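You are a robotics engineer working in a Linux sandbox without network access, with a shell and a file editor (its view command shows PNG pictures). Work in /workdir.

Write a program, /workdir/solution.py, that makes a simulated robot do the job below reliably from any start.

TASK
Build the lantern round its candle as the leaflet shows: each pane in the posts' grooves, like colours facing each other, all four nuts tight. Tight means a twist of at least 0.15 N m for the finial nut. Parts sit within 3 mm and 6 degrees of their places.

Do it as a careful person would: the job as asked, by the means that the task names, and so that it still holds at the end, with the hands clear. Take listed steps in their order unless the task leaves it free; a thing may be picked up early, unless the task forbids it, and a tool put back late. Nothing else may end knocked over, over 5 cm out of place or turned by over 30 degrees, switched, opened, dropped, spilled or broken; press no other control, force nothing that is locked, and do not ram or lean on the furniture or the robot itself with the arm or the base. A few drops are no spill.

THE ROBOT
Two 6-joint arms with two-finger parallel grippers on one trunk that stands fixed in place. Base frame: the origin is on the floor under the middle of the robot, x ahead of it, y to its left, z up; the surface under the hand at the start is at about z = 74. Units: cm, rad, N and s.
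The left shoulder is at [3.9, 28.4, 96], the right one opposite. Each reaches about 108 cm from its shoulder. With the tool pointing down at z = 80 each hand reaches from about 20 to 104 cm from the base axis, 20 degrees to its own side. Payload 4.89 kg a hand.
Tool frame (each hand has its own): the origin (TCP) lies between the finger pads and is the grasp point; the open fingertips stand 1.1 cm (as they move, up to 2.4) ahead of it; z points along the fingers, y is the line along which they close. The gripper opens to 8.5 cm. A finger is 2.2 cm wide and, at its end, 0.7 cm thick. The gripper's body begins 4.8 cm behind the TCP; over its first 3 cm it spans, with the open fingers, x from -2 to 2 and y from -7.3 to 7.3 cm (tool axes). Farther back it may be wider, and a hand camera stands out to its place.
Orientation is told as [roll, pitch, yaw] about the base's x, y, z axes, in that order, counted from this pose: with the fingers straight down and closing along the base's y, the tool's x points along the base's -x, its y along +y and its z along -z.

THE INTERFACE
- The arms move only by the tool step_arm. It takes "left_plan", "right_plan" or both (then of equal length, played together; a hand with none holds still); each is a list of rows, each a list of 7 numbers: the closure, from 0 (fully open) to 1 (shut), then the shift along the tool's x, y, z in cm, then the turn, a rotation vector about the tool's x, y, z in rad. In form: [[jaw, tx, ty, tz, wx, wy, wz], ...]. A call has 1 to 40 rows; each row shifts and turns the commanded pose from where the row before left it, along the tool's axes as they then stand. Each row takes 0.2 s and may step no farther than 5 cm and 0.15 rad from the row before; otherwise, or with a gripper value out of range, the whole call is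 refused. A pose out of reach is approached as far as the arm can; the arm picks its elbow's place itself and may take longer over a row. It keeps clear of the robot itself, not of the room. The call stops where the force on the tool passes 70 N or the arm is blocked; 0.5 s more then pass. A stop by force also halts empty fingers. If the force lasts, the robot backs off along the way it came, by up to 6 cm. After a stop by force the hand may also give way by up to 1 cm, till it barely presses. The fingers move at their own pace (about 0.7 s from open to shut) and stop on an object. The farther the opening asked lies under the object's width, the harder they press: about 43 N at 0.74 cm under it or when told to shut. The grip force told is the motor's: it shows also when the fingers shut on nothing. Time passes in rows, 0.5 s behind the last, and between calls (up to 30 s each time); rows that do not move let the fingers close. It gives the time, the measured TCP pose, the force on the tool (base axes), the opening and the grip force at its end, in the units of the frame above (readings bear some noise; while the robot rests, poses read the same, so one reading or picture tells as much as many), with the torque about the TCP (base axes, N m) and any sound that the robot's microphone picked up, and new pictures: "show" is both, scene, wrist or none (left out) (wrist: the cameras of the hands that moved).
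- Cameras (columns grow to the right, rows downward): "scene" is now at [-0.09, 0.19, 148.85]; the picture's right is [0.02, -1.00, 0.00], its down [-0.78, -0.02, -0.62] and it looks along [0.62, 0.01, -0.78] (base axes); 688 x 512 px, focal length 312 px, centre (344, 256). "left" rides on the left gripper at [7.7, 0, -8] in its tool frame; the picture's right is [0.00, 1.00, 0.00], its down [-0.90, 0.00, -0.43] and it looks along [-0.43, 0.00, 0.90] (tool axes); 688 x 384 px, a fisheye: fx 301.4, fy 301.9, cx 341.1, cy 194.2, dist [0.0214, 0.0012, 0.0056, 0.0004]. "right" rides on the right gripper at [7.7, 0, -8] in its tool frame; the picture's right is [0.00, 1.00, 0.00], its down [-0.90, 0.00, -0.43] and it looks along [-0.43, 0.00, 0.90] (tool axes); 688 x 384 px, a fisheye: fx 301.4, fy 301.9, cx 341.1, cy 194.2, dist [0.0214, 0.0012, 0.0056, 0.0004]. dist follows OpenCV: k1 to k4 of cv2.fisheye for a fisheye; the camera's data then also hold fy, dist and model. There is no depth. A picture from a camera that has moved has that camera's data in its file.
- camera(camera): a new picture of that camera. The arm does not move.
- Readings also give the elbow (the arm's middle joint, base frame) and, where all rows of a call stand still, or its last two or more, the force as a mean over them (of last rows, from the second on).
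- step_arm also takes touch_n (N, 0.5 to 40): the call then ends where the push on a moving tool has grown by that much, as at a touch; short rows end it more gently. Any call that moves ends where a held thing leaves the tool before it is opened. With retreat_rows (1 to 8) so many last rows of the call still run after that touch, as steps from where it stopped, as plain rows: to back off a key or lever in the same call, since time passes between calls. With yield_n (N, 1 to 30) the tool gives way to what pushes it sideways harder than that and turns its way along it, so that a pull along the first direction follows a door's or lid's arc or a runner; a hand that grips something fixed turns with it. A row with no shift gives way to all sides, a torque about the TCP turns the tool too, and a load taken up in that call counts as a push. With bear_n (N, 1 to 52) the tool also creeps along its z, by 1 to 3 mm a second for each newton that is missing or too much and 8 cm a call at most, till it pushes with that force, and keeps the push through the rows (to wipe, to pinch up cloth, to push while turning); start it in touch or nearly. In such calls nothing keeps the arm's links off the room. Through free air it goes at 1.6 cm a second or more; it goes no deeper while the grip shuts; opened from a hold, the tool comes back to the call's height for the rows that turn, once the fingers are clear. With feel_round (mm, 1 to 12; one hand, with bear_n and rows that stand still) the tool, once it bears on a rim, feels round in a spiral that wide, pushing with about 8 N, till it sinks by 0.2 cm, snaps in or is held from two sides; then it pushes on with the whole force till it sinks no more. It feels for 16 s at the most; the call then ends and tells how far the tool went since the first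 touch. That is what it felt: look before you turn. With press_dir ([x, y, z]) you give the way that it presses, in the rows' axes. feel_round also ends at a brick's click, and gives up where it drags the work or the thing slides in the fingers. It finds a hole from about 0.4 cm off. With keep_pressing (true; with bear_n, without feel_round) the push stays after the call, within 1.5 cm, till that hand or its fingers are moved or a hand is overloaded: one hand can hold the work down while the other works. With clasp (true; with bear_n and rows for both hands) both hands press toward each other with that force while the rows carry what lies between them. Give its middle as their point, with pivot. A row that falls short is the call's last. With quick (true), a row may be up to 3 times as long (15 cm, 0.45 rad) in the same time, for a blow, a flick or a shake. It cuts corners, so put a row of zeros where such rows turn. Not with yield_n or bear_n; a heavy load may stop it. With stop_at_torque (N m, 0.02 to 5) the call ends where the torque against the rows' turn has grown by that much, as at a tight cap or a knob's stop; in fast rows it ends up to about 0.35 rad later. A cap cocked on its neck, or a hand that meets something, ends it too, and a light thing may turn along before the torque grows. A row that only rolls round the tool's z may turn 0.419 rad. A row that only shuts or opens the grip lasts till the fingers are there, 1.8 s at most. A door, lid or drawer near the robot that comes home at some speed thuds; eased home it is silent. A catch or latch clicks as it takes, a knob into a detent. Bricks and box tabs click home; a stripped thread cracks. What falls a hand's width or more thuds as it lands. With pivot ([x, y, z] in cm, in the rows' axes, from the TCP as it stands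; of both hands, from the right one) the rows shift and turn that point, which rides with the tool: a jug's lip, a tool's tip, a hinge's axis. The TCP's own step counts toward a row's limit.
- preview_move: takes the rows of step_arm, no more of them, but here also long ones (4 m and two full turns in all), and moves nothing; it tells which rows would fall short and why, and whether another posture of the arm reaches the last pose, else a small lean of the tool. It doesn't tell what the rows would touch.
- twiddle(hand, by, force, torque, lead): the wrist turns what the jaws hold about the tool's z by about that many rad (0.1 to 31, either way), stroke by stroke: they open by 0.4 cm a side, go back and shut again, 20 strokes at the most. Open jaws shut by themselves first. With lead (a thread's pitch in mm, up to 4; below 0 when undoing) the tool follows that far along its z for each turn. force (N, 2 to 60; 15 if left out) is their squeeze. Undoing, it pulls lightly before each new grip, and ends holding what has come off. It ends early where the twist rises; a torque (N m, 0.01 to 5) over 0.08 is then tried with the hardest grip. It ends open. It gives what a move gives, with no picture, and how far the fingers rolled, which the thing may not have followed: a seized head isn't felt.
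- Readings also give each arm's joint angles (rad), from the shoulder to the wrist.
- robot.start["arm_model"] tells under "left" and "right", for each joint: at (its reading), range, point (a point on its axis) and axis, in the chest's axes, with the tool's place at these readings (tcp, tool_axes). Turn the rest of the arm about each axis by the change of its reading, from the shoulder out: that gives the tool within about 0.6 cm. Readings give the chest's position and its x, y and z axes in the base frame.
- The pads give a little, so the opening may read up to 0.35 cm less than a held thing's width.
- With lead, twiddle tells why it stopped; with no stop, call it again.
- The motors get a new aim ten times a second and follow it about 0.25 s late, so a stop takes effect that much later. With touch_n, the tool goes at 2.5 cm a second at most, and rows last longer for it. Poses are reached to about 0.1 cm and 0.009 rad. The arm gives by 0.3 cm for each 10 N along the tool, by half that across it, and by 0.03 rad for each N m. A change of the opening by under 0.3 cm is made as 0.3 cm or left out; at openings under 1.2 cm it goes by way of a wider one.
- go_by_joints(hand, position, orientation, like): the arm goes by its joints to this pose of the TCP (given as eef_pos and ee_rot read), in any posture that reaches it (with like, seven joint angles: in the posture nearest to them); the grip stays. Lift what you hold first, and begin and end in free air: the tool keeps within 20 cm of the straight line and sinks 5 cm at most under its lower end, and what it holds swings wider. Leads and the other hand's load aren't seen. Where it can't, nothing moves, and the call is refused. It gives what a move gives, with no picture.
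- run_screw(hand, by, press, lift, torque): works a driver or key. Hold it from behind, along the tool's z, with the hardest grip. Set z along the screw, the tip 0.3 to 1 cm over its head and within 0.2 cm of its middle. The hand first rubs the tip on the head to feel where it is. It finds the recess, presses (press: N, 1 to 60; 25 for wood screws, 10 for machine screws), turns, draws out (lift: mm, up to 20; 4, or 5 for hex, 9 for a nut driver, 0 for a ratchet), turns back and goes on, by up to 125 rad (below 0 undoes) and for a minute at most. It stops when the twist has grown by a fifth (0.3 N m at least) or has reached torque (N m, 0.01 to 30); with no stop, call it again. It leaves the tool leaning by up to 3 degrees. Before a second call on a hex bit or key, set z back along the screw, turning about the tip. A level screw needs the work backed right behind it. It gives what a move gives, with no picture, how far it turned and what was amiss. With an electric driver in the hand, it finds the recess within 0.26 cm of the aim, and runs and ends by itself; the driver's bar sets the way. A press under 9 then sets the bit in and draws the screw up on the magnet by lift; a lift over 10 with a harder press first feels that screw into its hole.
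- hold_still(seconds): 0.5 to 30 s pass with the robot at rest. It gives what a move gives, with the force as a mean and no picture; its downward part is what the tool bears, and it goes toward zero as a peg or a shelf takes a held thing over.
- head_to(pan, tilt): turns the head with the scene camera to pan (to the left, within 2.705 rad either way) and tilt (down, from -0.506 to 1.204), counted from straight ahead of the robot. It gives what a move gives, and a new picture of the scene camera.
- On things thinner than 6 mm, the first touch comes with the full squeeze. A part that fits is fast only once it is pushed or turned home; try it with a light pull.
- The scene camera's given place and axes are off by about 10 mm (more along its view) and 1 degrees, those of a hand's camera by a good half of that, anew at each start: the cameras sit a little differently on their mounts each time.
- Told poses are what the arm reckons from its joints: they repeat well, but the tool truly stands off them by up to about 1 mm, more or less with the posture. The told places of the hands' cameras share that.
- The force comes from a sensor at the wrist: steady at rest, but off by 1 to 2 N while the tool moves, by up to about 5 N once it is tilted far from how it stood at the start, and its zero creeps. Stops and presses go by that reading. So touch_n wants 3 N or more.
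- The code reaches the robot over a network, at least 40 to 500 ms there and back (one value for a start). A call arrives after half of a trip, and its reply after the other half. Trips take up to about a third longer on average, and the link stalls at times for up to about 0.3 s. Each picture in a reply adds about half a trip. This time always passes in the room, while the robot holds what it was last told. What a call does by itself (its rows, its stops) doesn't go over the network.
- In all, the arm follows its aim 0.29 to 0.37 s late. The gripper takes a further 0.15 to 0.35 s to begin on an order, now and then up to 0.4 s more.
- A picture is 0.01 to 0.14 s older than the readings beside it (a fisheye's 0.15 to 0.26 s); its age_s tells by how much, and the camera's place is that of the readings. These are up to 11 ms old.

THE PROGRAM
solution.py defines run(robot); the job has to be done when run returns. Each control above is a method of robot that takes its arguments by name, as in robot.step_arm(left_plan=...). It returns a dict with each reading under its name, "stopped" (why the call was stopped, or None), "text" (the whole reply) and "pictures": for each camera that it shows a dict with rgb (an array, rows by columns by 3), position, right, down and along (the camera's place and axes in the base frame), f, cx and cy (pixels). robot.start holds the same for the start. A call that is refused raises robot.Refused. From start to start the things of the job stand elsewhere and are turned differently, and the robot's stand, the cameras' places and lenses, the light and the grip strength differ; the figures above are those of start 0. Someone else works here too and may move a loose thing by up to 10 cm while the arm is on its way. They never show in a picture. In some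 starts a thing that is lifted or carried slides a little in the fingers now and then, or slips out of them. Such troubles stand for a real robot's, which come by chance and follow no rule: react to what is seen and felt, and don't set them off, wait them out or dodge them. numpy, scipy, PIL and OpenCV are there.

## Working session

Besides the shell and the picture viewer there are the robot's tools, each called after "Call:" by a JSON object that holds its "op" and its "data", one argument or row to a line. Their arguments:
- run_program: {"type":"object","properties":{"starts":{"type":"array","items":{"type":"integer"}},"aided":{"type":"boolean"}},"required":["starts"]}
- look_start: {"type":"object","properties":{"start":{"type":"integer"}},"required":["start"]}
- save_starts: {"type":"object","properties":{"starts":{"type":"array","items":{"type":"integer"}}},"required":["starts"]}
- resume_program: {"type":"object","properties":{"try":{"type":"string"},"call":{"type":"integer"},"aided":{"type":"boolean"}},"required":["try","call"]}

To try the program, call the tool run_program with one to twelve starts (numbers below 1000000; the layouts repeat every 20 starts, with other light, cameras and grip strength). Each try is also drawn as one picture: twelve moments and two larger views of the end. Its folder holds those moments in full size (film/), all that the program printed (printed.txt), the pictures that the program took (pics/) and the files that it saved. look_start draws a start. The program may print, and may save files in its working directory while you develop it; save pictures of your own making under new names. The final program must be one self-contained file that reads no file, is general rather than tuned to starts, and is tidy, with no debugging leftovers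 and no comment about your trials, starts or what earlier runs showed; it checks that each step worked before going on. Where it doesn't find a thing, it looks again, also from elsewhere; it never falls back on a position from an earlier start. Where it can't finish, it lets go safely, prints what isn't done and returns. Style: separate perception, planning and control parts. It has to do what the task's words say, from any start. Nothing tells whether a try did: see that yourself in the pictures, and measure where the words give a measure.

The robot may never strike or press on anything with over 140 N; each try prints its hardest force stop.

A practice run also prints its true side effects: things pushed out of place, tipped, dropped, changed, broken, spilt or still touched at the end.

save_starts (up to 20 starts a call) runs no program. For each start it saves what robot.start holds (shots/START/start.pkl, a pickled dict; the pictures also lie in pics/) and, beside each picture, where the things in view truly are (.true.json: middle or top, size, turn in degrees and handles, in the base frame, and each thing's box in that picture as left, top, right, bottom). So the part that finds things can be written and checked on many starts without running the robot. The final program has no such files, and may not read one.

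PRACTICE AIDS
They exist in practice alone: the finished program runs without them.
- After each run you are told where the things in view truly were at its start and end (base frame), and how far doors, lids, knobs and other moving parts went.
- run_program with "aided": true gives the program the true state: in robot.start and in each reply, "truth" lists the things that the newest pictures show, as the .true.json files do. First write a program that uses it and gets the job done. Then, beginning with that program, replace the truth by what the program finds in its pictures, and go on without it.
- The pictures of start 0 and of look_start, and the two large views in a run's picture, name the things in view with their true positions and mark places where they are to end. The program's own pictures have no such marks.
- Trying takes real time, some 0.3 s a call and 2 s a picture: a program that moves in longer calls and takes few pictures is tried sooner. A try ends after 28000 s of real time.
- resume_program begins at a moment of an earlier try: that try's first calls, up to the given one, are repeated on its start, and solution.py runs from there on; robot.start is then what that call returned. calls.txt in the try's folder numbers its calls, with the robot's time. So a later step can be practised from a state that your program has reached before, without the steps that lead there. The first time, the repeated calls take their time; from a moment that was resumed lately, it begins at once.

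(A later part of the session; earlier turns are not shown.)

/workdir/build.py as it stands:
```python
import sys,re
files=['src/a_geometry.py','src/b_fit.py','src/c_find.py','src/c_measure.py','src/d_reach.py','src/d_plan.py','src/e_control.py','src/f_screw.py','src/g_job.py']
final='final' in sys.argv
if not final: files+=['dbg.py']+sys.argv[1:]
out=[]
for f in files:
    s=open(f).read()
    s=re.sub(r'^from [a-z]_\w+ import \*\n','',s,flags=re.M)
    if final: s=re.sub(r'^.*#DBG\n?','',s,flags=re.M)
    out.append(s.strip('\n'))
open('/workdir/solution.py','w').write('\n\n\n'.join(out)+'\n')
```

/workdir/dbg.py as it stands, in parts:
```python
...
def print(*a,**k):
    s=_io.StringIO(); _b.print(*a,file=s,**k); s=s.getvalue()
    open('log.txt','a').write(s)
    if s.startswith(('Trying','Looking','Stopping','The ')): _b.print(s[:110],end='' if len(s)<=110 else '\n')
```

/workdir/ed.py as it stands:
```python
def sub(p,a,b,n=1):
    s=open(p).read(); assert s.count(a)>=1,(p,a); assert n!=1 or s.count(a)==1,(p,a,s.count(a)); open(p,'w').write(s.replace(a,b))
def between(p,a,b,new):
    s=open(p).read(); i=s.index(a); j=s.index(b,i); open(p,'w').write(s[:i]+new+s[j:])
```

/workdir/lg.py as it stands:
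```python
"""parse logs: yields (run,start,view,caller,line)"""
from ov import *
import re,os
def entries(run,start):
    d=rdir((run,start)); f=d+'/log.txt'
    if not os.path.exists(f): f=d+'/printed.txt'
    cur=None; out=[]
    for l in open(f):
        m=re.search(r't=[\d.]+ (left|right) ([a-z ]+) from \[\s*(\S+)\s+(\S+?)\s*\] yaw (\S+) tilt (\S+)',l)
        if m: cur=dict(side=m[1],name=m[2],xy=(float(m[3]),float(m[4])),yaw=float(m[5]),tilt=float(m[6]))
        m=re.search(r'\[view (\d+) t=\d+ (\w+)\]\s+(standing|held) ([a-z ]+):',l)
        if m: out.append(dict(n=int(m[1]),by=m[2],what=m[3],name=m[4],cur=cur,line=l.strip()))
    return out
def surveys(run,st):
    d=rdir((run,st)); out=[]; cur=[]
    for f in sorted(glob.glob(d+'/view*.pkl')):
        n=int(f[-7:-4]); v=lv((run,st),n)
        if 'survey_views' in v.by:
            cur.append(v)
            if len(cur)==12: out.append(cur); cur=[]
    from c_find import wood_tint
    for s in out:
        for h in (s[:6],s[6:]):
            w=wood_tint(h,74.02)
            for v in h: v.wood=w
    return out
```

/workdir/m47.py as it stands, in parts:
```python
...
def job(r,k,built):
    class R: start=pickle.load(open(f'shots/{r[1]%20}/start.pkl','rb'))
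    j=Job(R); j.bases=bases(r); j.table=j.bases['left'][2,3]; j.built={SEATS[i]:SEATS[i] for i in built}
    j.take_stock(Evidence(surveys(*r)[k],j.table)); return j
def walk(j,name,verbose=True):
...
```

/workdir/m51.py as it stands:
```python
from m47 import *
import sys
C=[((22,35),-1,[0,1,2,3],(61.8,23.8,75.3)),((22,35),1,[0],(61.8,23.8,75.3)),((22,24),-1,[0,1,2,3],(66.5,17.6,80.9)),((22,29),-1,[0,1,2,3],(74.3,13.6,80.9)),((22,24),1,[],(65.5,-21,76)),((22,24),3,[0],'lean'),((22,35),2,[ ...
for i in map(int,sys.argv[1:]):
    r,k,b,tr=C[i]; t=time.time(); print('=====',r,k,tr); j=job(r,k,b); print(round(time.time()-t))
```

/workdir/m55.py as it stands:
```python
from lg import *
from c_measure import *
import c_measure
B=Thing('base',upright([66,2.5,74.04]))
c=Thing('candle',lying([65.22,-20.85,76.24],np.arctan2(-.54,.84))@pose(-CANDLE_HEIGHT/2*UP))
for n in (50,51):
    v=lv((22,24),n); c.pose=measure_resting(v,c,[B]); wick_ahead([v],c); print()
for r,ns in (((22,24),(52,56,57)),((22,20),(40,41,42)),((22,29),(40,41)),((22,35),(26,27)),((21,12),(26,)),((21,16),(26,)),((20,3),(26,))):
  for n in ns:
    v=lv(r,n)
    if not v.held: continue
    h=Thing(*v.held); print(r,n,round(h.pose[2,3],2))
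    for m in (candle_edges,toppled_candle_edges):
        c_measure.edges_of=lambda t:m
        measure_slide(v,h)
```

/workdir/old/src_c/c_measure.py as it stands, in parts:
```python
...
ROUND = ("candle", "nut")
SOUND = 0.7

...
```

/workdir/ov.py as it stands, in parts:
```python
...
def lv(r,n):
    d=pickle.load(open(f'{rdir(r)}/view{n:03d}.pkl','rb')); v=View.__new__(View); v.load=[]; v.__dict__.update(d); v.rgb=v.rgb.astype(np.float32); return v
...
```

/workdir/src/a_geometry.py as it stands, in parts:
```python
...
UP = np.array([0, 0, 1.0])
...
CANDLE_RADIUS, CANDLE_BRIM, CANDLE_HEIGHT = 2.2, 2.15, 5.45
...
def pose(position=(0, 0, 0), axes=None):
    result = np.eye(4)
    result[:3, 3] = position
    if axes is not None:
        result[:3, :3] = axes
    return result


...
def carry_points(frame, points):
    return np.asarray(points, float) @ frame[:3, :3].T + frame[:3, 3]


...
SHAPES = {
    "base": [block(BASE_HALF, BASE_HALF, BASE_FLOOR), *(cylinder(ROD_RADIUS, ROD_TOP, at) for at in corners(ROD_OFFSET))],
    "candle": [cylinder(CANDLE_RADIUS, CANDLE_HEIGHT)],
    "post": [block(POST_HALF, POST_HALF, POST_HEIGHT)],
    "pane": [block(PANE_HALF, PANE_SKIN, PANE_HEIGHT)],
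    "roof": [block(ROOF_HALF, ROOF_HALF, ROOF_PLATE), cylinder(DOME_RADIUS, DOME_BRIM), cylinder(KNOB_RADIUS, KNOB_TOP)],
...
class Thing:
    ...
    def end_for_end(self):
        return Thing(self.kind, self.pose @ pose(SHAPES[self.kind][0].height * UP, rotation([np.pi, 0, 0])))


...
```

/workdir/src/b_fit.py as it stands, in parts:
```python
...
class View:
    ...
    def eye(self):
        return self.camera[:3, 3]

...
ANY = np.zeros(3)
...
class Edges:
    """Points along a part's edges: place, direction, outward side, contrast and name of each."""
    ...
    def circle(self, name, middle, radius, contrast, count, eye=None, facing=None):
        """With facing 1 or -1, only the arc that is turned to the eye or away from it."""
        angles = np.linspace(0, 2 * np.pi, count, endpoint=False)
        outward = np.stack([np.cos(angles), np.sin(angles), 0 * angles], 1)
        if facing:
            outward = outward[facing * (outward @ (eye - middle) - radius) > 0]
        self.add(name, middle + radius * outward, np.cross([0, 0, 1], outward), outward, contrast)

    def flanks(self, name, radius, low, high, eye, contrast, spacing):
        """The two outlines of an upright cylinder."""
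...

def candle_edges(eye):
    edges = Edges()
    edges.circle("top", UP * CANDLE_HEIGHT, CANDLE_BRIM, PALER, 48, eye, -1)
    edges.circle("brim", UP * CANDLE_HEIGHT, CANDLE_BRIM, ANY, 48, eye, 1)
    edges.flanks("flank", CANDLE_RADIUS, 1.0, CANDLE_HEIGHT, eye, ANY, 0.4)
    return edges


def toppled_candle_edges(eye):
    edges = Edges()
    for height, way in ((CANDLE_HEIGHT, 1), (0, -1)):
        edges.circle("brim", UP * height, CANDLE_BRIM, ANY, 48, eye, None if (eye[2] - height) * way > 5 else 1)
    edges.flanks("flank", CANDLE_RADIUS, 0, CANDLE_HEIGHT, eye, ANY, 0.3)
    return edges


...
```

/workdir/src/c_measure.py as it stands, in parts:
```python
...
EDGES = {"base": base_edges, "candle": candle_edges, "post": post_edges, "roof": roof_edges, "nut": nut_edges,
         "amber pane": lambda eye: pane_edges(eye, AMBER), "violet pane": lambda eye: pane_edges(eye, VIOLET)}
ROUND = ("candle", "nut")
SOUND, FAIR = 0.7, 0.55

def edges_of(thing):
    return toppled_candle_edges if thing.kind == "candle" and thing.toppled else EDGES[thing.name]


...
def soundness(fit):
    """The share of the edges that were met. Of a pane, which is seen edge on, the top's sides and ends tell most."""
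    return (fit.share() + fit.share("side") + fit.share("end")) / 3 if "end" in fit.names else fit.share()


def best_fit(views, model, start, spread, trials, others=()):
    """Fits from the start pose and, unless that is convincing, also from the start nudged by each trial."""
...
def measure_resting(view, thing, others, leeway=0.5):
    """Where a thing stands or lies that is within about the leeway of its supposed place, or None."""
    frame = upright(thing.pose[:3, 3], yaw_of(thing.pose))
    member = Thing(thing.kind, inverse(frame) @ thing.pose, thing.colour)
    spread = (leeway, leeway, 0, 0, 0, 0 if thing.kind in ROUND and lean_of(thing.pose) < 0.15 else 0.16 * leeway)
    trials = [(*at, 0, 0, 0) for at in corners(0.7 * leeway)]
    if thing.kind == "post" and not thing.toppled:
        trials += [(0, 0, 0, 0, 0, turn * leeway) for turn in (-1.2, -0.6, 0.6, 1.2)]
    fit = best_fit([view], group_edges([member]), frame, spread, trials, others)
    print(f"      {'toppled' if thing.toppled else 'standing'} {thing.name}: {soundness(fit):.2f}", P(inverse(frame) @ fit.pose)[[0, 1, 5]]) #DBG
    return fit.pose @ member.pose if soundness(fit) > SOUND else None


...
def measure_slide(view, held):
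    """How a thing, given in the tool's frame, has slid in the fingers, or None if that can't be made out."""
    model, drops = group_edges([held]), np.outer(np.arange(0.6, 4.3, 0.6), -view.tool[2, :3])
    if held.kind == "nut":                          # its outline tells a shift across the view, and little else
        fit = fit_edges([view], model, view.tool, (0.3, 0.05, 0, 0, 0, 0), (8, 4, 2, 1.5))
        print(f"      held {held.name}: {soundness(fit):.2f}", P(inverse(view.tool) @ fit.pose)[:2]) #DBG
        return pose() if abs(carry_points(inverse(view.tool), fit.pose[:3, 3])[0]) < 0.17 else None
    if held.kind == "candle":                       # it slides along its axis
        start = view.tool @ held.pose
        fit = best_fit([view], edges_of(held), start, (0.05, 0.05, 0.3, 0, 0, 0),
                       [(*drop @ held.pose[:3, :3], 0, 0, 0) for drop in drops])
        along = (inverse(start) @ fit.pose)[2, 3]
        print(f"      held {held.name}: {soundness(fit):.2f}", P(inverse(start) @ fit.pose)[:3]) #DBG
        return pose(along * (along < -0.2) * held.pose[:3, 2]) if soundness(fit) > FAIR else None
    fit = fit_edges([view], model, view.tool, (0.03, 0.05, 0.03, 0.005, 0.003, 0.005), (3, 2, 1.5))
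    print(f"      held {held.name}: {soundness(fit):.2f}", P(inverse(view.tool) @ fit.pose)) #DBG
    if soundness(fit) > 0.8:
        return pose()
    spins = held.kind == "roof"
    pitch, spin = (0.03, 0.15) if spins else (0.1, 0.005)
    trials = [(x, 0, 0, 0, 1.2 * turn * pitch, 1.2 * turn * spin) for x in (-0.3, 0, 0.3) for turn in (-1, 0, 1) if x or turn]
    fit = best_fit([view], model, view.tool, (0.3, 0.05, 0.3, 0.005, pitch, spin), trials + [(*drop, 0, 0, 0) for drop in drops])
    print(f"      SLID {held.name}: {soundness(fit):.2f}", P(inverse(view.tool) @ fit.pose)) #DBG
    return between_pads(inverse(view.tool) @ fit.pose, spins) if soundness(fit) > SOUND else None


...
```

View /workdir/v/a.png

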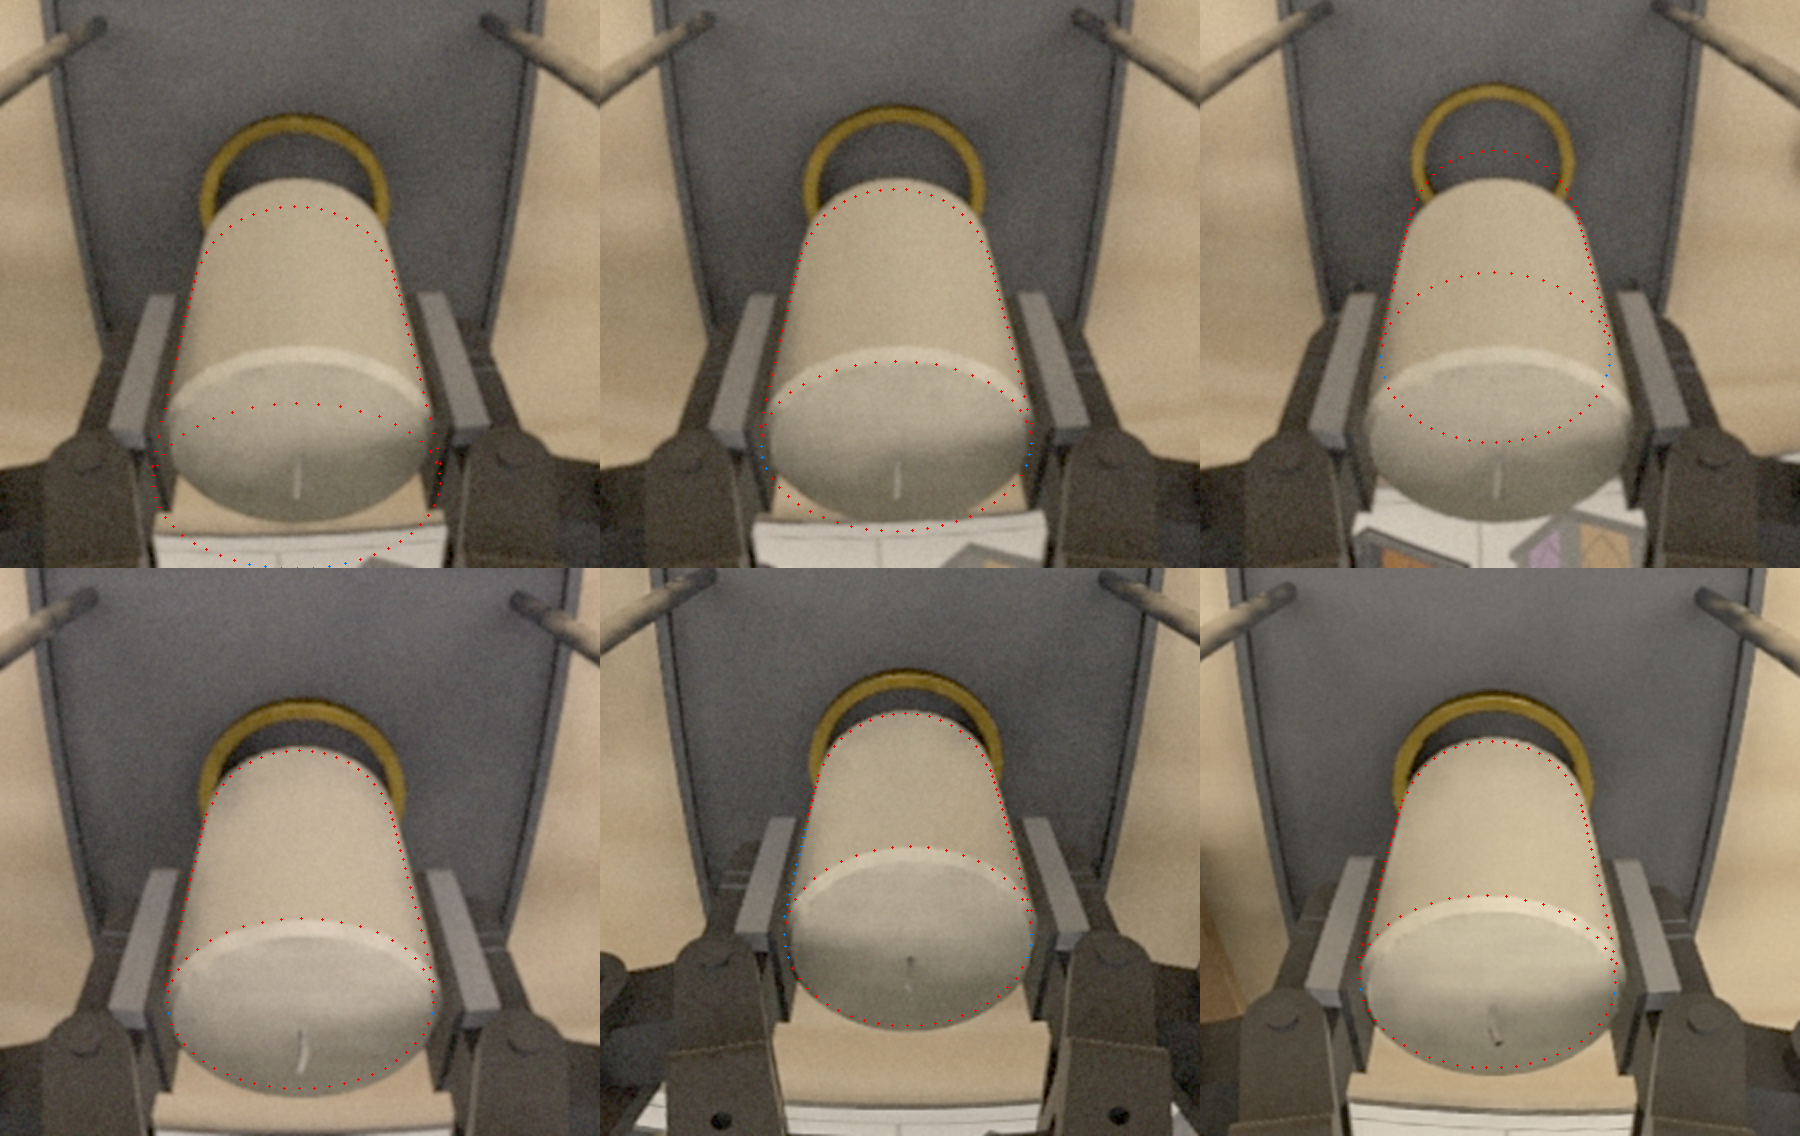

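```bash
cd /workdir && cat > m57.py <<'E'
from lg import *
from c_measure import *
import c_measure,builtins
def mk(r0,z0,r1,z1,r2,z2):
    def m(eye):
        e=Edges()
        e.circle("brim",UP*z0,r0,ANY,48,eye,None if (eye[2]-z0)*-1>5 else 1)
        e.circle("brim",UP*z1,r1,ANY,48,eye,1)
        if eye[2]-z2>3: e.circle("brim",UP*z2,r2,ANY,48,eye,-1)
        e.flanks("flank",CANDLE_RADIUS,0,CANDLE_HEIGHT,eye,ANY,0.3)
        return e
    return m
cases=(((22,24),56,-1.2+0.0),((22,20),40,-1.2),((22,29),40,-0.5),((22,35),26,-3.2),((21,12),26,0),((21,16),26,0),((20,3),26,0))
V=[(lv(r,n),t) for r,n,t in cases]
for g in ((2.15,0,2.15,5.45,2.15,5.45),(2.2,0,2.15,5.45,2.15,5.45),(2.2,0,2.2,5.45,2.2,5.45),(2.2,0,2.2,5.4,2.05,5.6),(2.2,0,2.05,5.6,2.05,5.6),(2.2,0,2.2,5.45,2.1,5.55)):
    print(g)
    for v,t in V:
        c_measure.edges_of=lambda t:mk(*g)
        print(t,end='');measure_slide(v,Thing(*v.held))
E
python3 m57.py
```

```text
(2.15, 0, 2.15, 5.45, 2.15, 5.45)
-1.2      held candle: 0.91 [-0.137  0.074 -0.921]
-1.2      held candle: 0.84 [-0.159  0.049 -0.929]
-0.5      held candle: 0.90 [-0.131  0.037 -0.26 ]
-3.2      held candle: 0.99 [-0.072  0.037 -3.004]
0      held candle: 0.78 [-0.136 -0.037  0.191]
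0      held candle: 0.94 [-0.14  0.05  0.24]
0      held candle: 0.97 [-0.187  0.095  0.269]
(2.2, 0, 2.15, 5.45, 2.15, 5.45)
-1.2      held candle: 0.83 [ 0.01   0.06  -1.164]
-1.2      held candle: 0.92 [-0.087  0.051 -0.976]
-0.5      held candle: 0.85 [-0.056  0.04  -0.312]
-3.2      held candle: 0.80 [ 0.016  0.009 -3.068]
0      held candle: 0.74 [-0.064  0.016  0.09 ]
0      held candle: 0.86 [ 0.003  0.043 -0.006]
0      held candle: 0.82 [-0.106  0.084  0.236]
(2.2, 0, 2.2, 5.45, 2.2, 5.45)
-1.2      held candle: 1.00 [-0.025  0.066 -1.032]
-1.2      held candle: 0.98 [-0.049  0.045 -1.006]
-0.5      held candle: 0.96 [-0.023  0.029 -0.334]
-3.2      held candle: 0.99 [ 0.031  0.005 -3.139]
0      held candle: 0.95 [-0.077  0.009  0.174]
0      held candle: 0.94 [-0.024  0.045  0.119]
0      held candle: 0.97 [-0.079  0.089  0.178]
(2.2, 0, 2.2, 5.4, 2.05, 5.6)
-1.2      held candle: 1.00 [ 0.013  0.062 -1.069]
-1.2      held candle: 0.99 [-0.012  0.039 -1.05 ]
-0.5      held candle: 0.96 [ 0.026  0.02  -0.376]
-3.2      held candle: 1.00 [ 0.043  0.002 -3.135]
0      held candle: 0.99 [-0.052  0.023  0.157]
0      held candle: 0.99 [0.002 0.046 0.094]
0      held candle: 0.99 [-0.043  0.088  0.146]
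(2.2, 0, 2.05, 5.6, 2.05, 5.6)
-1.2      held candle: 0.98 [-0.012  0.064 -1.058]
-1.2      held candle: 0.97 [-0.028  0.039 -1.043]
-0.5      held candle: 0.95 [-0.004  0.024 -0.365]
-3.2      held candle: 0.97 [ 0.032  0.004 -3.142]
0      held candle: 0.97 [-0.071  0.012  0.162]
0      held candle: 0.98 [-0.013  0.046  0.101]
0      held candle: 0.98 [-0.065  0.089  0.155]
(2.2, 0, 2.2, 5.45, 2.1, 5.55)
-1.2      held candle: 0.95 [-0.018  0.065 -1.045]
-1.2      held candle: 0.97 [-0.03   0.043 -1.034]
-0.5      held candle: 0.91 [-0.013  0.027 -0.349]
-3.2      held candle: 0.98 [ 0.032  0.004 -3.14 ]
0      held candle: 0.94 [-0.078  0.008  0.175]
0      held candle: 0.93 [-0.022  0.044  0.113]
0      held candle: 0.93 [-0.073  0.09   0.168]
```

```bash
cd /workdir && python3 - <<'E'
from ed import *
sub('src/b_fit.py','''def candle_edges(eye):
    edges = Edges()
    edges.circle("top"''','''def standing_candle_edges(eye):
    edges = Edges()
    edges.circle("top"''')
sub('src/b_fit.py','def toppled_candle_edges(eye):','def candle_edges(eye):')
sub('src/b_fit.py','''edges.circle("brim", UP * height, CANDLE_BRIM, ANY, 48, eye, None if (eye[2] - height) * way > 5 else 1)''','''edges.circle("brim", UP * height, CANDLE_RADIUS, ANY, 48, eye, None if (eye[2] - height) * way > 3 else 1)''')
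sub('src/c_measure.py','''    return toppled_candle_edges if thing.kind == "candle" and thing.toppled else EDGES[thing.name]''','''    return standing_candle_edges if thing.kind == "candle" and not thing.toppled else EDGES[thing.name]''')
sub('src/c_measure.py','SOUND, FAIR = 0.7, 0.55','SOUND = 0.7')
sub('src/c_measure.py','fit = best_fit([view], edges_of(held), start,','fit = best_fit([view], candle_edges, start,')
sub('src/c_measure.py','if soundness(fit) > FAIR else None','if soundness(fit) > SOUND else None')
s=open('m55.py').read()
s=s.replace('''    for m in (candle_edges,toppled_candle_edges):
        c_measure.edges_of=lambda t:m
        measure_slide(v,h)''','    measure_slide(v,h)')
open('m55.py','w').write(s)
E
grep -n FAIR src/*.py; python3 m55.py; cat m47.py; cat lg.py; (time python3 m51.py 0 1 2 3 4 5 6 7 8 9) 2>&1 | grep -v "guess\|^ *post: \|^ *candle: " | cut -c1-260
```

```text
      toppled candle: 0.87 [-0.02   0.117 -0.031]
      wick 0.22      wick 0.0
      toppled candle: 0.89 [-0.065 -0.102  0.011]
      wick -0.01      wick -0.04
(22, 24) 52 3.34
      held candle: 0.87 [ 0.214  0.057 -0.132]
(22, 24) 56 3.47
      held candle: 1.00 [-0.025  0.066 -1.032]
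(22, 24) 57 4.58
      held candle: 1.00 [-0.024  0.066  0.077]
(22, 20) 40 3.53
      held candle: 0.98 [-0.049  0.045 -1.006]
(22, 20) 41 4.34
      held candle: 0.93 [-0.04   0.042 -0.212]
(22, 20) 42 6.55
      held candle: 0.64 [-0.001  0.036 -0.011]
(22, 29) 40 3.52
      held candle: 0.96 [-0.023  0.029 -0.334]
(22, 29) 41 3.94
      held candle: 0.98 [-0.016  0.027  0.077]
(22, 35) 26 3.5
      held candle: 0.99 [ 0.031  0.005 -3.139]
(22, 35) 27 6.73
      held candle: 0.99 [0.031 0.005 0.093]
(21, 12) 26 4.85
      held candle: 0.95 [-0.077  0.009  0.174]
(21, 16) 26 4.84
      held candle: 0.94 [-0.024  0.045  0.119]
(20, 3) 26 4.89
      held candle: 0.97 [-0.079  0.089  0.178]
from lg import *
from g_job import *
from m35 import bases
import time
def job(r,k,built):
    class R: start=pickle.load(open(f'shots/{r[1]%20}/start.pkl','rb'))
    j=Job(R); j.bases=bases(r); j.table=j.bases['left'][2,3]; j.built={SEATS[i]:SEATS[i] for i in built}
    j.take_stock(Evidence(surveys(*r)[k],j.table)); return j
def walk(j,name,verbose=True):
    parts=sorted((t for t in j.loose if t.name==name),key=lambda t:-t.pose[0,3])
    for _ in range(7):
        t=time.time(); tr=j.choose(parts); th=tr.thing; b=j.bases['left']; pick=th.pose@tr.grip; pl=b@tr.place
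        if verbose: print('   ',tr.side,th.name,'pick',pick[:3,3],'z',pick[:3,2],'->',pl[:3,3],'lying' if lean_of(pl)>.2 else '','toolz',(pl@tr.grip)[:3,2],'SEAT' if tr.seat in SEATS else '',round(time.time()-t,1))
        j.loose.remove(th); j.arms[tr.side].aim=pl@tr.grip
        if tr.seat in SEATS: j.built[tr.seat]=tr.seat; return tr,_
        part=Thing(th.kind,pl,th.colour); j.loose.append(part)
        if part.name==name: parts=[part]
if __name__=='__main__':
  for r,k,kind,built in (((21,12),1,'post',[0,1,2,3]),((21,16),1,'post',[0,1,2,3]),((21,19),3,'post',[0]),((21,19),4,'post',[0,1,2,3])):
    j=job(r,k,built); walk(j,kind)
"""parse logs: yields (run,start,view,caller,line)"""
from ov import *
import re,os
def entries(run,start):
    d=rdir((run,start)); f=d+'/log.txt'
    if not os.path.exists(f): f=d+'/printed.txt'
    cur=None; out=[]
    for l in open(f):
        m=re.search(r't=[\d.]+ (left|right) ([a-z ]+) from \[\s*(\S+)\s+(\S+?)\s*\] yaw (\S+) tilt (\S+)',l)
        if m: cur=dict(side=m[1],name=m[2],xy=(float(m[3]),float(m[4])),yaw=float(m[5]),tilt=float(m[6]))
        m=re.search(r'\[view (\d+) t=\d+ (\w+)\]\s+(standing|held) ([a-z ]+):',l)
        if m: out.append(dict(n=int(m[1]),by=m[2],what=m[3],name=m[4],cur=cur,line=l.strip()))
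    return out
def surveys(run,st):
    d=rdir((run,st)); out=[]; cur=[]
    for f in sorted(glob.glob(d+'/view*.pkl')):
        n=int(f[-7:-4]); v=lv((run,st),n)
        if 'survey_views' in v.by:
            cur.append(v)
            if len(cur)==12: out.append(cur); cur=[]
    from c_find import wood_tint
    for s in out:
        for h in (s[:6],s[6:]):
            w=wood_tint(h,74.02)
            for v in h: v.wood=w
    return out
===== (22, 35) -1 (61.8, 23.8, 75.3)
board 0.81
roof 0.72
rack 0.6
posts [0.0, 0.0, 0.0, 0.0]

      stock [('leaflet', 89.8, 5.0), ('board', 79.8, 27.5), ('roof', 57.2, 28.5), ('rack', 67.0, -15.8), ('violet pane', 66.9, -21.6), ('violet pane', 66.8, -18.1), ('amber pane', 66.5, -13.8), ('amber pane', 66.4, -9.8), ('nut', 43.8, -6.5), ('nut', 78.8, -26
31
===== (22, 35) 1 (61.8, 23.8, 75.3)
board 0.8
roof 0.63
rack 0.62
posts [0.0, 0.67, 0.68, 0.82]

      stock [('leaflet', 89.8, 5.0), ('board', 79.8, 27.5), ('roof', 57.2, 28.5), ('rack', 67.0, -16.0), ('post', 77.0, 31.3), ('post', 76.0, 24.8), ('post', 82.5, 23.7), ('violet pane', 66.9, -21.9), ('violet pane', 66.7, -17.8), ('amber pane', 66.6, -13.7), 
32
===== (22, 24) -1 (66.5, 17.6, 80.9)
board 0.83
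roof 0.68
rack 0.63
posts [0.0, -0.0, 0.04, 0.02]

      stock [('leaflet', 84.8, -2.0), ('board', 70.2, 17.2), ('roof', 48.8, 20.5), ('rack', 76.5, -15.5), ('violet pane', 77.0, -21.4), ('violet pane', 76.6, -17.3), ('amber pane', 76.3, -13.8), ('amber pane', 75.8, -9.6), ('nut', 66.5, -12.0), ('nut', 54.0, -
31
===== (22, 29) -1 (74.3, 13.6, 80.9)
board 0.79
roof 0.71
rack 0.58
posts [0.0, 0.0, 0.05, 0.42]

      stock [('leaflet', 89.0, 0.8), ('board', 69.8, 18.0), ('roof', 54.8, 20.2), ('rack', 73.0, -15.0), ('violet pane', 72.3, -21.0), ('violet pane', 72.7, -16.9), ('amber pane', 73.1, -12.7), ('amber pane', 73.4, -8.8), ('nut', 62.2, -17.5), ('nut', 60.5, -8
31
===== (22, 24) 1 (65.5, -21, 76)
roof 0.79
board 0.76
rack 0.62
posts [0.9, 0.87, 0.95, 0.93]
pane violet 0.99 0.1; -0.1; pane violet 0.98 0.2; -0.1; pane amber 0.98 0.2; -0.1; pane amber 0.96 0.2; -0.2; candle 0.33; nut 0.81; nut 0.79; nut 0.79; nut 0.75;         candle: 0.56 391 2.73 [ 66.016 -21.149  74.382] [ 0.024 -0.162  0.986]

      stock [('leaflet', 85.0, -2.0), ('roof', 48.8, 20.8), ('board', 70.5, 17.5), ('rack', 76.5, -15.8), ('post', 74.0, 20.6), ('post', 67.4, 21.0), ('post', 67.0, 14.4), ('post', 73.6, 14.0), ('violet pane', 77.0, -21.6), ('violet pane', 76.6, -17.6), ('ambe
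19
===== (22, 24) 3 lean
board 0.79
roof 0.71
rack 0.62
posts [0.22, 0.68, 0.75, 0.91]

      stock [('leaflet', 85.0, -2.0), ('board', 70.5, 17.2), ('roof', 48.8, 20.8), ('rack', 76.5, -15.8), ('post', 67.4, 20.7), ('post', 67.0, 14.1), ('post', 73.6, 13.8), ('violet pane', 77.0, -21.3), ('violet pane', 76.6, -17.7), ('amber pane', 76.3, -13.7),
32
===== (22, 35) 2 lean
board 0.82
roof 0.74
rack 0.6
posts [0.16, 0.0, 0.0, 0.02]

      stock [('leaflet', 89.8, 5.0), ('board', 79.8, 27.2), ('roof', 57.0, 28.2), ('rack', 66.8, -15.8), ('violet pane', 66.9, -21.7), ('violet pane', 66.6, -17.6), ('amber pane', 66.7, -14.0), ('amber pane', 66.3, -9.8), ('nut', 43.8, -6.5), ('nut', 84.8, -4.
29
===== (21, 12) 1 (64.9, 30)
board 0.81
rack 0.58
roof 0.52
posts [0.0, 0.0, 0.0, 0.0]

      stock [('leaflet', 85.2, -4.0), ('board', 69.0, 16.5), ('rack', 75.0, -27.5), ('roof', 40.0, 13.5), ('violet pane', 74.3, -33.5), ('violet pane', 74.6, -29.3), ('amber pane', 75.0, -25.9), ('amber pane', 75.3, -21.7), ('nut', 75.5, -38.8), ('nut', 55.0, 
27
===== (21, 2) 1 (58.9, 13.8)
board 0.79
roof 0.79
rack 0.63
posts [0.77, 0.66, 0.68, 0.8]
pane violet 0.99 0.0; -0.3; pane violet 0.99 -0.1; -0.1; pane amber 0.97 -0.0; 0.0; pane amber 0.97 -0.1; -0.1; candle 0.34; nut 0.8; nut 0.8; nut 0.8; nut 0.75;         candle: 0.55 420 2.64 [59.85  13.658 74.373] [-0.069 -0.08   0.994]

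      stock [('leaflet', 90.2, 12.5), ('board', 75.5, 29.8), ('roof', 49.5, 31.2), ('rack', 77.2, -9.0), ('post', 79.7, 31.9), ('post', 73.4, 33.9), ('post', 71.3, 27.6), ('post', 77.6, 25.6), ('violet pane', 78.8, -14.8), ('violet pane', 77.8, -11.0), ('amber
14
===== (21, 12) 0 None
roof 0.78
board 0.75
rack 0.53
posts [0.81, 0.68, 0.68, 0.79]
pane violet 0.97 -0.1; -0.5; pane violet 0.98 0.0; -0.5; pane amber 0.94 -0.0; -0.2; pane amber 0.94 -0.6; -0.2; candle 0.67; nut 0.84; nut 0.65; nut 0.64; nut 0.62; 
      stock [('leaflet', 85.8, -3.2), ('roof', 40.0, 14.2), ('board', 69.2, 17.5), ('rack', 75.0, -27.5), ('post', 72.0, 21.3), ('post', 65.5, 20.2), ('post', 66.5, 13.7), ('post', 73.0, 14.8), ('violet pane', 74.2, -33.6), ('violet pane', 74.4, -29.5), ('ambe
11

real	4m17.664s
user	4m29.567s
sys	0m11.008s
```

```bash
cd /workdir && cat > m51.py <<'E'
from m47 import *
import sys,io,contextlib
C=[((22,35),-1,[0,1,2,3],(61.8,23.8,75.3)),((22,35),1,[0],(61.8,23.8,75.3)),((22,24),-1,[0,1,2,3],(66.5,17.6,80.9)),((22,29),-1,[0,1,2,3],(74.3,13.6,80.9)),((22,24),1,[],(65.5,-21,76)),((22,24),3,[0],'lean'),((22,35),2,[0,1,2],'lean'),((21,12),1,[0,1,2,3],(64.9,30)),((21,2),1,[],(58.9,13.8)),((21,12),0,[],None)]
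for i in map(int,sys.argv[1:]):
    r,k,b,tr=C[i]; t=time.time(); s=io.StringIO()
    with contextlib.redirect_stdout(s): j=job(r,k,b)
    L=j.loose[-1]; print('=====',i,r,k,tr,'->',L.name,carry_points(L.pose,SHAPES[L.kind][0].height/2*UP),L.pose[:3,2],round(time.time()-t),dict(Counter(t.kind for t in j.loose)))
    print('   ',sorted([l.split()[1] for l in s.getvalue().split('\n') if l.startswith('        '+L.kind)])[::-1])
    if L.kind in('post','candle'):
        try: walk(j,L.kind)
        except Setback as e: print('   SETBACK',e)
E
(python3 m51.py 0 1 2 3 4 > /tmp/a.txt 2>&1 &  python3 m51.py 5 6 7 8 9 > /tmp/b.txt 2>&1; wait); cat /tmp/a.txt /tmp/b.txt
```

```text
===== 0 (22, 35) -1 (61.8, 23.8, 75.3) -> post [61.792 23.91  75.127] [ 0.922  0.387 -0.008] 31 {'leaflet': 1, 'board': 1, 'roof': 1, 'rack': 1, 'pane': 4, 'nut': 4, 'post': 1}
    ['0.93', '0.93', '0.93', '0.78', '0.68', '0.62', '0.54', '0.49', '0.49', '0.47', '0.45', '0.37', '0.35', '0.34']
    left post pick [67.27  26.168 76.987] z [-0.663 -0.263 -0.701] -> [45.25 14.25 73.98]  toolz [ 0.     0.707 -0.707]  0.3
    left post pick [45.25 14.25 82.48] z [ 0.  0. -1.] -> [76.187  2.368 75.18 ]  toolz [ 0.  0. -1.] SEAT 0.4
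===== 1 (22, 35) 1 (61.8, 23.8, 75.3) -> post [61.79  23.902 75.123] [ 0.922  0.388 -0.003] 30 {'leaflet': 1, 'board': 1, 'roof': 1, 'rack': 1, 'post': 4, 'pane': 4, 'nut': 4}
    ['0.90', '0.88', '0.88', '0.78', '0.73', '0.65', '0.60', '0.51', '0.41', '0.40', '0.37', '0.37', '0.34', '0.33']
    left post pick [63.655 24.645 77.817] z [-0.008  0.012 -1.   ] -> [37.75 14.25 74.98] lying toolz [-0.  0. -1.]  4.3
    left post pick [37.75  23.659 76.889] z [-0.    -0.707 -0.707] -> [38.   14.75 73.98]  toolz [ 0.     0.707 -0.707]  0.2
    left post pick [38.   14.75 82.48] z [ 0.  0. -1.] -> [76.187 12.768 75.18 ]  toolz [ 0.  0. -1.] SEAT 0.3
===== 2 (22, 24) -1 (66.5, 17.6, 80.9) -> post [66.477 17.671 80.864] [0. 0. 1.] 29 {'leaflet': 1, 'board': 1, 'roof': 1, 'rack': 1, 'pane': 4, 'nut': 4, 'post': 1}
    ['0.96', '0.96', '0.96', '0.83', '0.69', '0.62', '0.52', '0.51', '0.49', '0.48', '0.42', '0.35', '0.34', '0.34']
    left post pick [66.477 17.671 83.864] z [ 0.  0. -1.] -> [71.185 -2.667 75.259]  toolz [ 0.  0. -1.] SEAT 0.5
===== 3 (22, 29) -1 (74.3, 13.6, 80.9) -> post [74.317 13.502 80.825] [0. 0. 1.] 28 {'leaflet': 1, 'board': 1, 'roof': 1, 'rack': 1, 'pane': 4, 'nut': 4, 'post': 1}
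    ['0.94', '0.94', '0.84', '0.78', '0.72', '0.65', '0.65', '0.60', '0.58', '0.56', '0.54', '0.52', '0.52', '0.51']
    left post pick [74.317 13.502 83.825] z [ 0.  0. -1.] -> [76.206 -2.752 75.257]  toolz [ 0.  0. -1.] SEAT 0.3
===== 4 (22, 24) 1 (65.5, -21, 76) -> candle [ 65.212 -20.845  76.283] [ 0.835 -0.55   0.017] 17 {'leaflet': 1, 'roof': 1, 'board': 1, 'rack': 1, 'post': 4, 'pane': 4, 'nut': 4, 'candle': 1}
    ['0.89', '0.88', '0.87', '0.60', '0.59', '0.55', '0.54', '0.53', '0.53', '0.51', '0.51', '0.49', '0.46']
    right candle pick [ 65.538 -21.365  77.26 ] z [ 0.154  0.204 -0.967] -> [ 57.25  -28.225  76.259] lying toolz [ 0. -0. -1.]  11.3
    right candle pick [ 57.25  -24.218  76.966] z [ 0.    -0.707 -0.707] -> [ 55.    -26.75   74.059]  toolz [-0.354 -0.612 -0.707]  0.8
    right candle pick [ 55.    -26.75   77.559] z [ 0.  0. -1.] -> [65.985  2.533 75.259]  toolz [ 0.  0. -1.] SEAT 1.8
===== 5 (22, 24) 3 lean -> post [73.692 17.483 81.32 ] [ 0.041  0.556 -0.83 ] 32 {'leaflet': 1, 'board': 1, 'roof': 1, 'rack': 1, 'post': 4, 'pane': 4, 'nut': 4}
    ['0.86', '0.85', '0.80', '0.78', '0.65', '0.62', '0.59', '0.56', '0.49', '0.46', '0.46', '0.38', '0.36', '0.34']
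    left post pick [73.623 13.782 83.959] z [ 0.  0. -1.] -> [71.185  7.733 75.259]  toolz [ 0.  0. -1.] SEAT 5.0
===== 6 (22, 35) 2 lean -> post [61.801 23.897 75.125] [ 0.922  0.387 -0.004] 30 {'leaflet': 1, 'board': 1, 'roof': 1, 'rack': 1, 'pane': 4, 'nut': 4, 'post': 1}
    ['0.87', '0.84', '0.83', '0.82', '0.81', '0.77', '0.75', '0.43', '0.42', '0.41', '0.40', '0.36', '0.36', '0.32']
    left post pick [67.266 26.164 77.012] z [-0.658 -0.266 -0.704] -> [47.5  12.5  73.98]  toolz [ 0.707  0.    -0.707]  0.4
    left post pick [47.5  12.5  82.48] z [ 0.  0. -1.] -> [65.787  2.368 75.18 ]  toolz [ 0.  0. -1.] SEAT 0.4
===== 7 (21, 12) 1 (64.9, 30) -> post [64.9   29.987 74.965] [ 0.839 -0.544  0.005] 31 {'leaflet': 1, 'board': 1, 'rack': 1, 'roof': 1, 'pane': 4, 'nut': 4, 'post': 1}
    ['0.88', '0.88', '0.88', '0.75', '0.56', '0.56', '0.55', '0.55', '0.51', '0.51', '0.50', '0.47', '0.44', '0.40']
    left post pick [68.174 27.869 76.895] z [-0.591  0.382 -0.711] -> [54.75  27.25  73.934]  toolz [ 0.707  0.    -0.707]  0.2
    left post pick [54.75  27.25  82.434] z [ 0.  0. -1.] -> [71.173 -7.765 75.134]  toolz [ 0.  0. -1.] SEAT 0.3
===== 8 (21, 2) 1 (58.9, 13.8) -> candle [58.968 13.788 76.276] [ 0.925 -0.38  -0.011] 16 {'leaflet': 1, 'board': 1, 'roof': 1, 'rack': 1, 'post': 4, 'pane': 4, 'nut': 4, 'candle': 1}
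    ['0.91', '0.89', '0.86', '0.61', '0.54', '0.54', '0.53', '0.52', '0.51', '0.50', '0.50', '0.48', '0.48']
    left nut pick [60.5   18.    76.717] z [ 0.  0. -1.] -> [46.5   13.5   74.067]  toolz [ 0.  0. -1.]  26.5
    left candle pick [59.51  13.564 77.269] z [-0.01   0.005 -1.   ] -> [48.    -2.475 76.267] lying toolz [-0.  0. -1.]  14.3
    left candle pick [48.     1.532 76.974] z [-0.    -0.707 -0.707] -> [48.75  -1.75  74.067]  toolz [-0.5   -0.5   -0.707]  0.9
    right candle pick [48.75  -1.75  77.567] z [ 0.  0. -1.] -> [71.044 12.457 75.267]  toolz [ 0.  0. -1.] SEAT 1.8
===== 9 (21, 12) 0 None -> nut [53.5   -5.    75.034] [0. 0. 1.] 13 {'leaflet': 1, 'roof': 1, 'board': 1, 'rack': 1, 'post': 4, 'pane': 4, 'candle': 1, 'nut': 4}
    []
```

```bash
cd /workdir && cat > m58.py <<'E'
from m47 import *
import sys,io,contextlib
for r in ((21,12),(21,2),(22,24),(22,35)):
    with contextlib.redirect_stdout(io.StringIO()): j=job(r,0,[])
    c=[t for t in j.loose if t.kind=='candle'][0]; c.pose=c.end_for_end().pose; print(r,c.pose[:3,3])
    try: walk(j,'candle')
    except Setback as e: print('   SETBACK',e)
E
python3 m58.py; python3 build.py t_drop.py; python3 -c "import solution"
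```

```text
(21, 12) [ 59.75  -15.     79.384]
    right candle pick [ 59.75  -15.707  76.791] z [-0.     0.707 -0.707] -> [ 42.75  -16.475  76.134] lying toolz [ 0.     0.707 -0.707]  15.5
    right candle pick [ 42.75  -12.468  76.841] z [ 0.    -0.707 -0.707] -> [ 42.    -17.25   73.934]  toolz [ 0.     0.707 -0.707]  1.2
    right candle pick [ 42.    -17.25   77.434] z [ 0.  0. -1.] -> [65.978 -2.56  75.134]  toolz [ 0.  0. -1.] SEAT 1.5
(21, 2) [53.5   16.25  79.517]
    left candle pick [52.793 16.25  76.924] z [ 0.707  0.    -0.707] -> [44.25   8.775 76.267] lying toolz [ 0.     0.707 -0.707]  16.9
    left candle pick [44.25  12.782 76.974] z [-0.    -0.707 -0.707] -> [45.     7.25  74.067]  toolz [-0.683 -0.183 -0.707]  1.5
    left candle pick [45.     7.25  77.567] z [ 0.  0. -1.] -> [71.044 12.457 75.267]  toolz [ 0.  0. -1.] SEAT 1.7
(22, 24) [ 54.75  -33.     79.509]
    right candle pick [ 54.043 -33.     76.916] z [ 0.707  0.    -0.707] -> [ 52.75  -31.475  76.259] lying toolz [ 0.     0.707 -0.707]  9.9
    right candle pick [ 52.75  -27.468  76.966] z [ 0.    -0.707 -0.707] -> [ 50.5   -30.     74.059]  toolz [ 0.     0.707 -0.707]  0.7
    right candle pick [ 50.5   -30.     77.559] z [ 0.  0. -1.] -> [65.985  2.533 75.259]  toolz [ 0.  0. -1.] SEAT 1.3
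(22, 35) [84.25  5.   79.43]
    left candle pick [84.067  5.683 76.837] z [ 0.183 -0.683 -0.707] -> [45.25   5.525 76.18 ] lying toolz [ 0.     0.707 -0.707]  13.0
    left candle pick [45.25   9.532 76.887] z [ 0.    -0.707 -0.707] -> [44.5   4.75 73.98]  toolz [-0.     0.707 -0.707]  1.5
    left candle pick [44.5   4.75 77.48] z [ 0.  0. -1.] -> [70.987  7.568 75.18 ]  toolz [ 0.  0. -1.] SEAT 1.8
```

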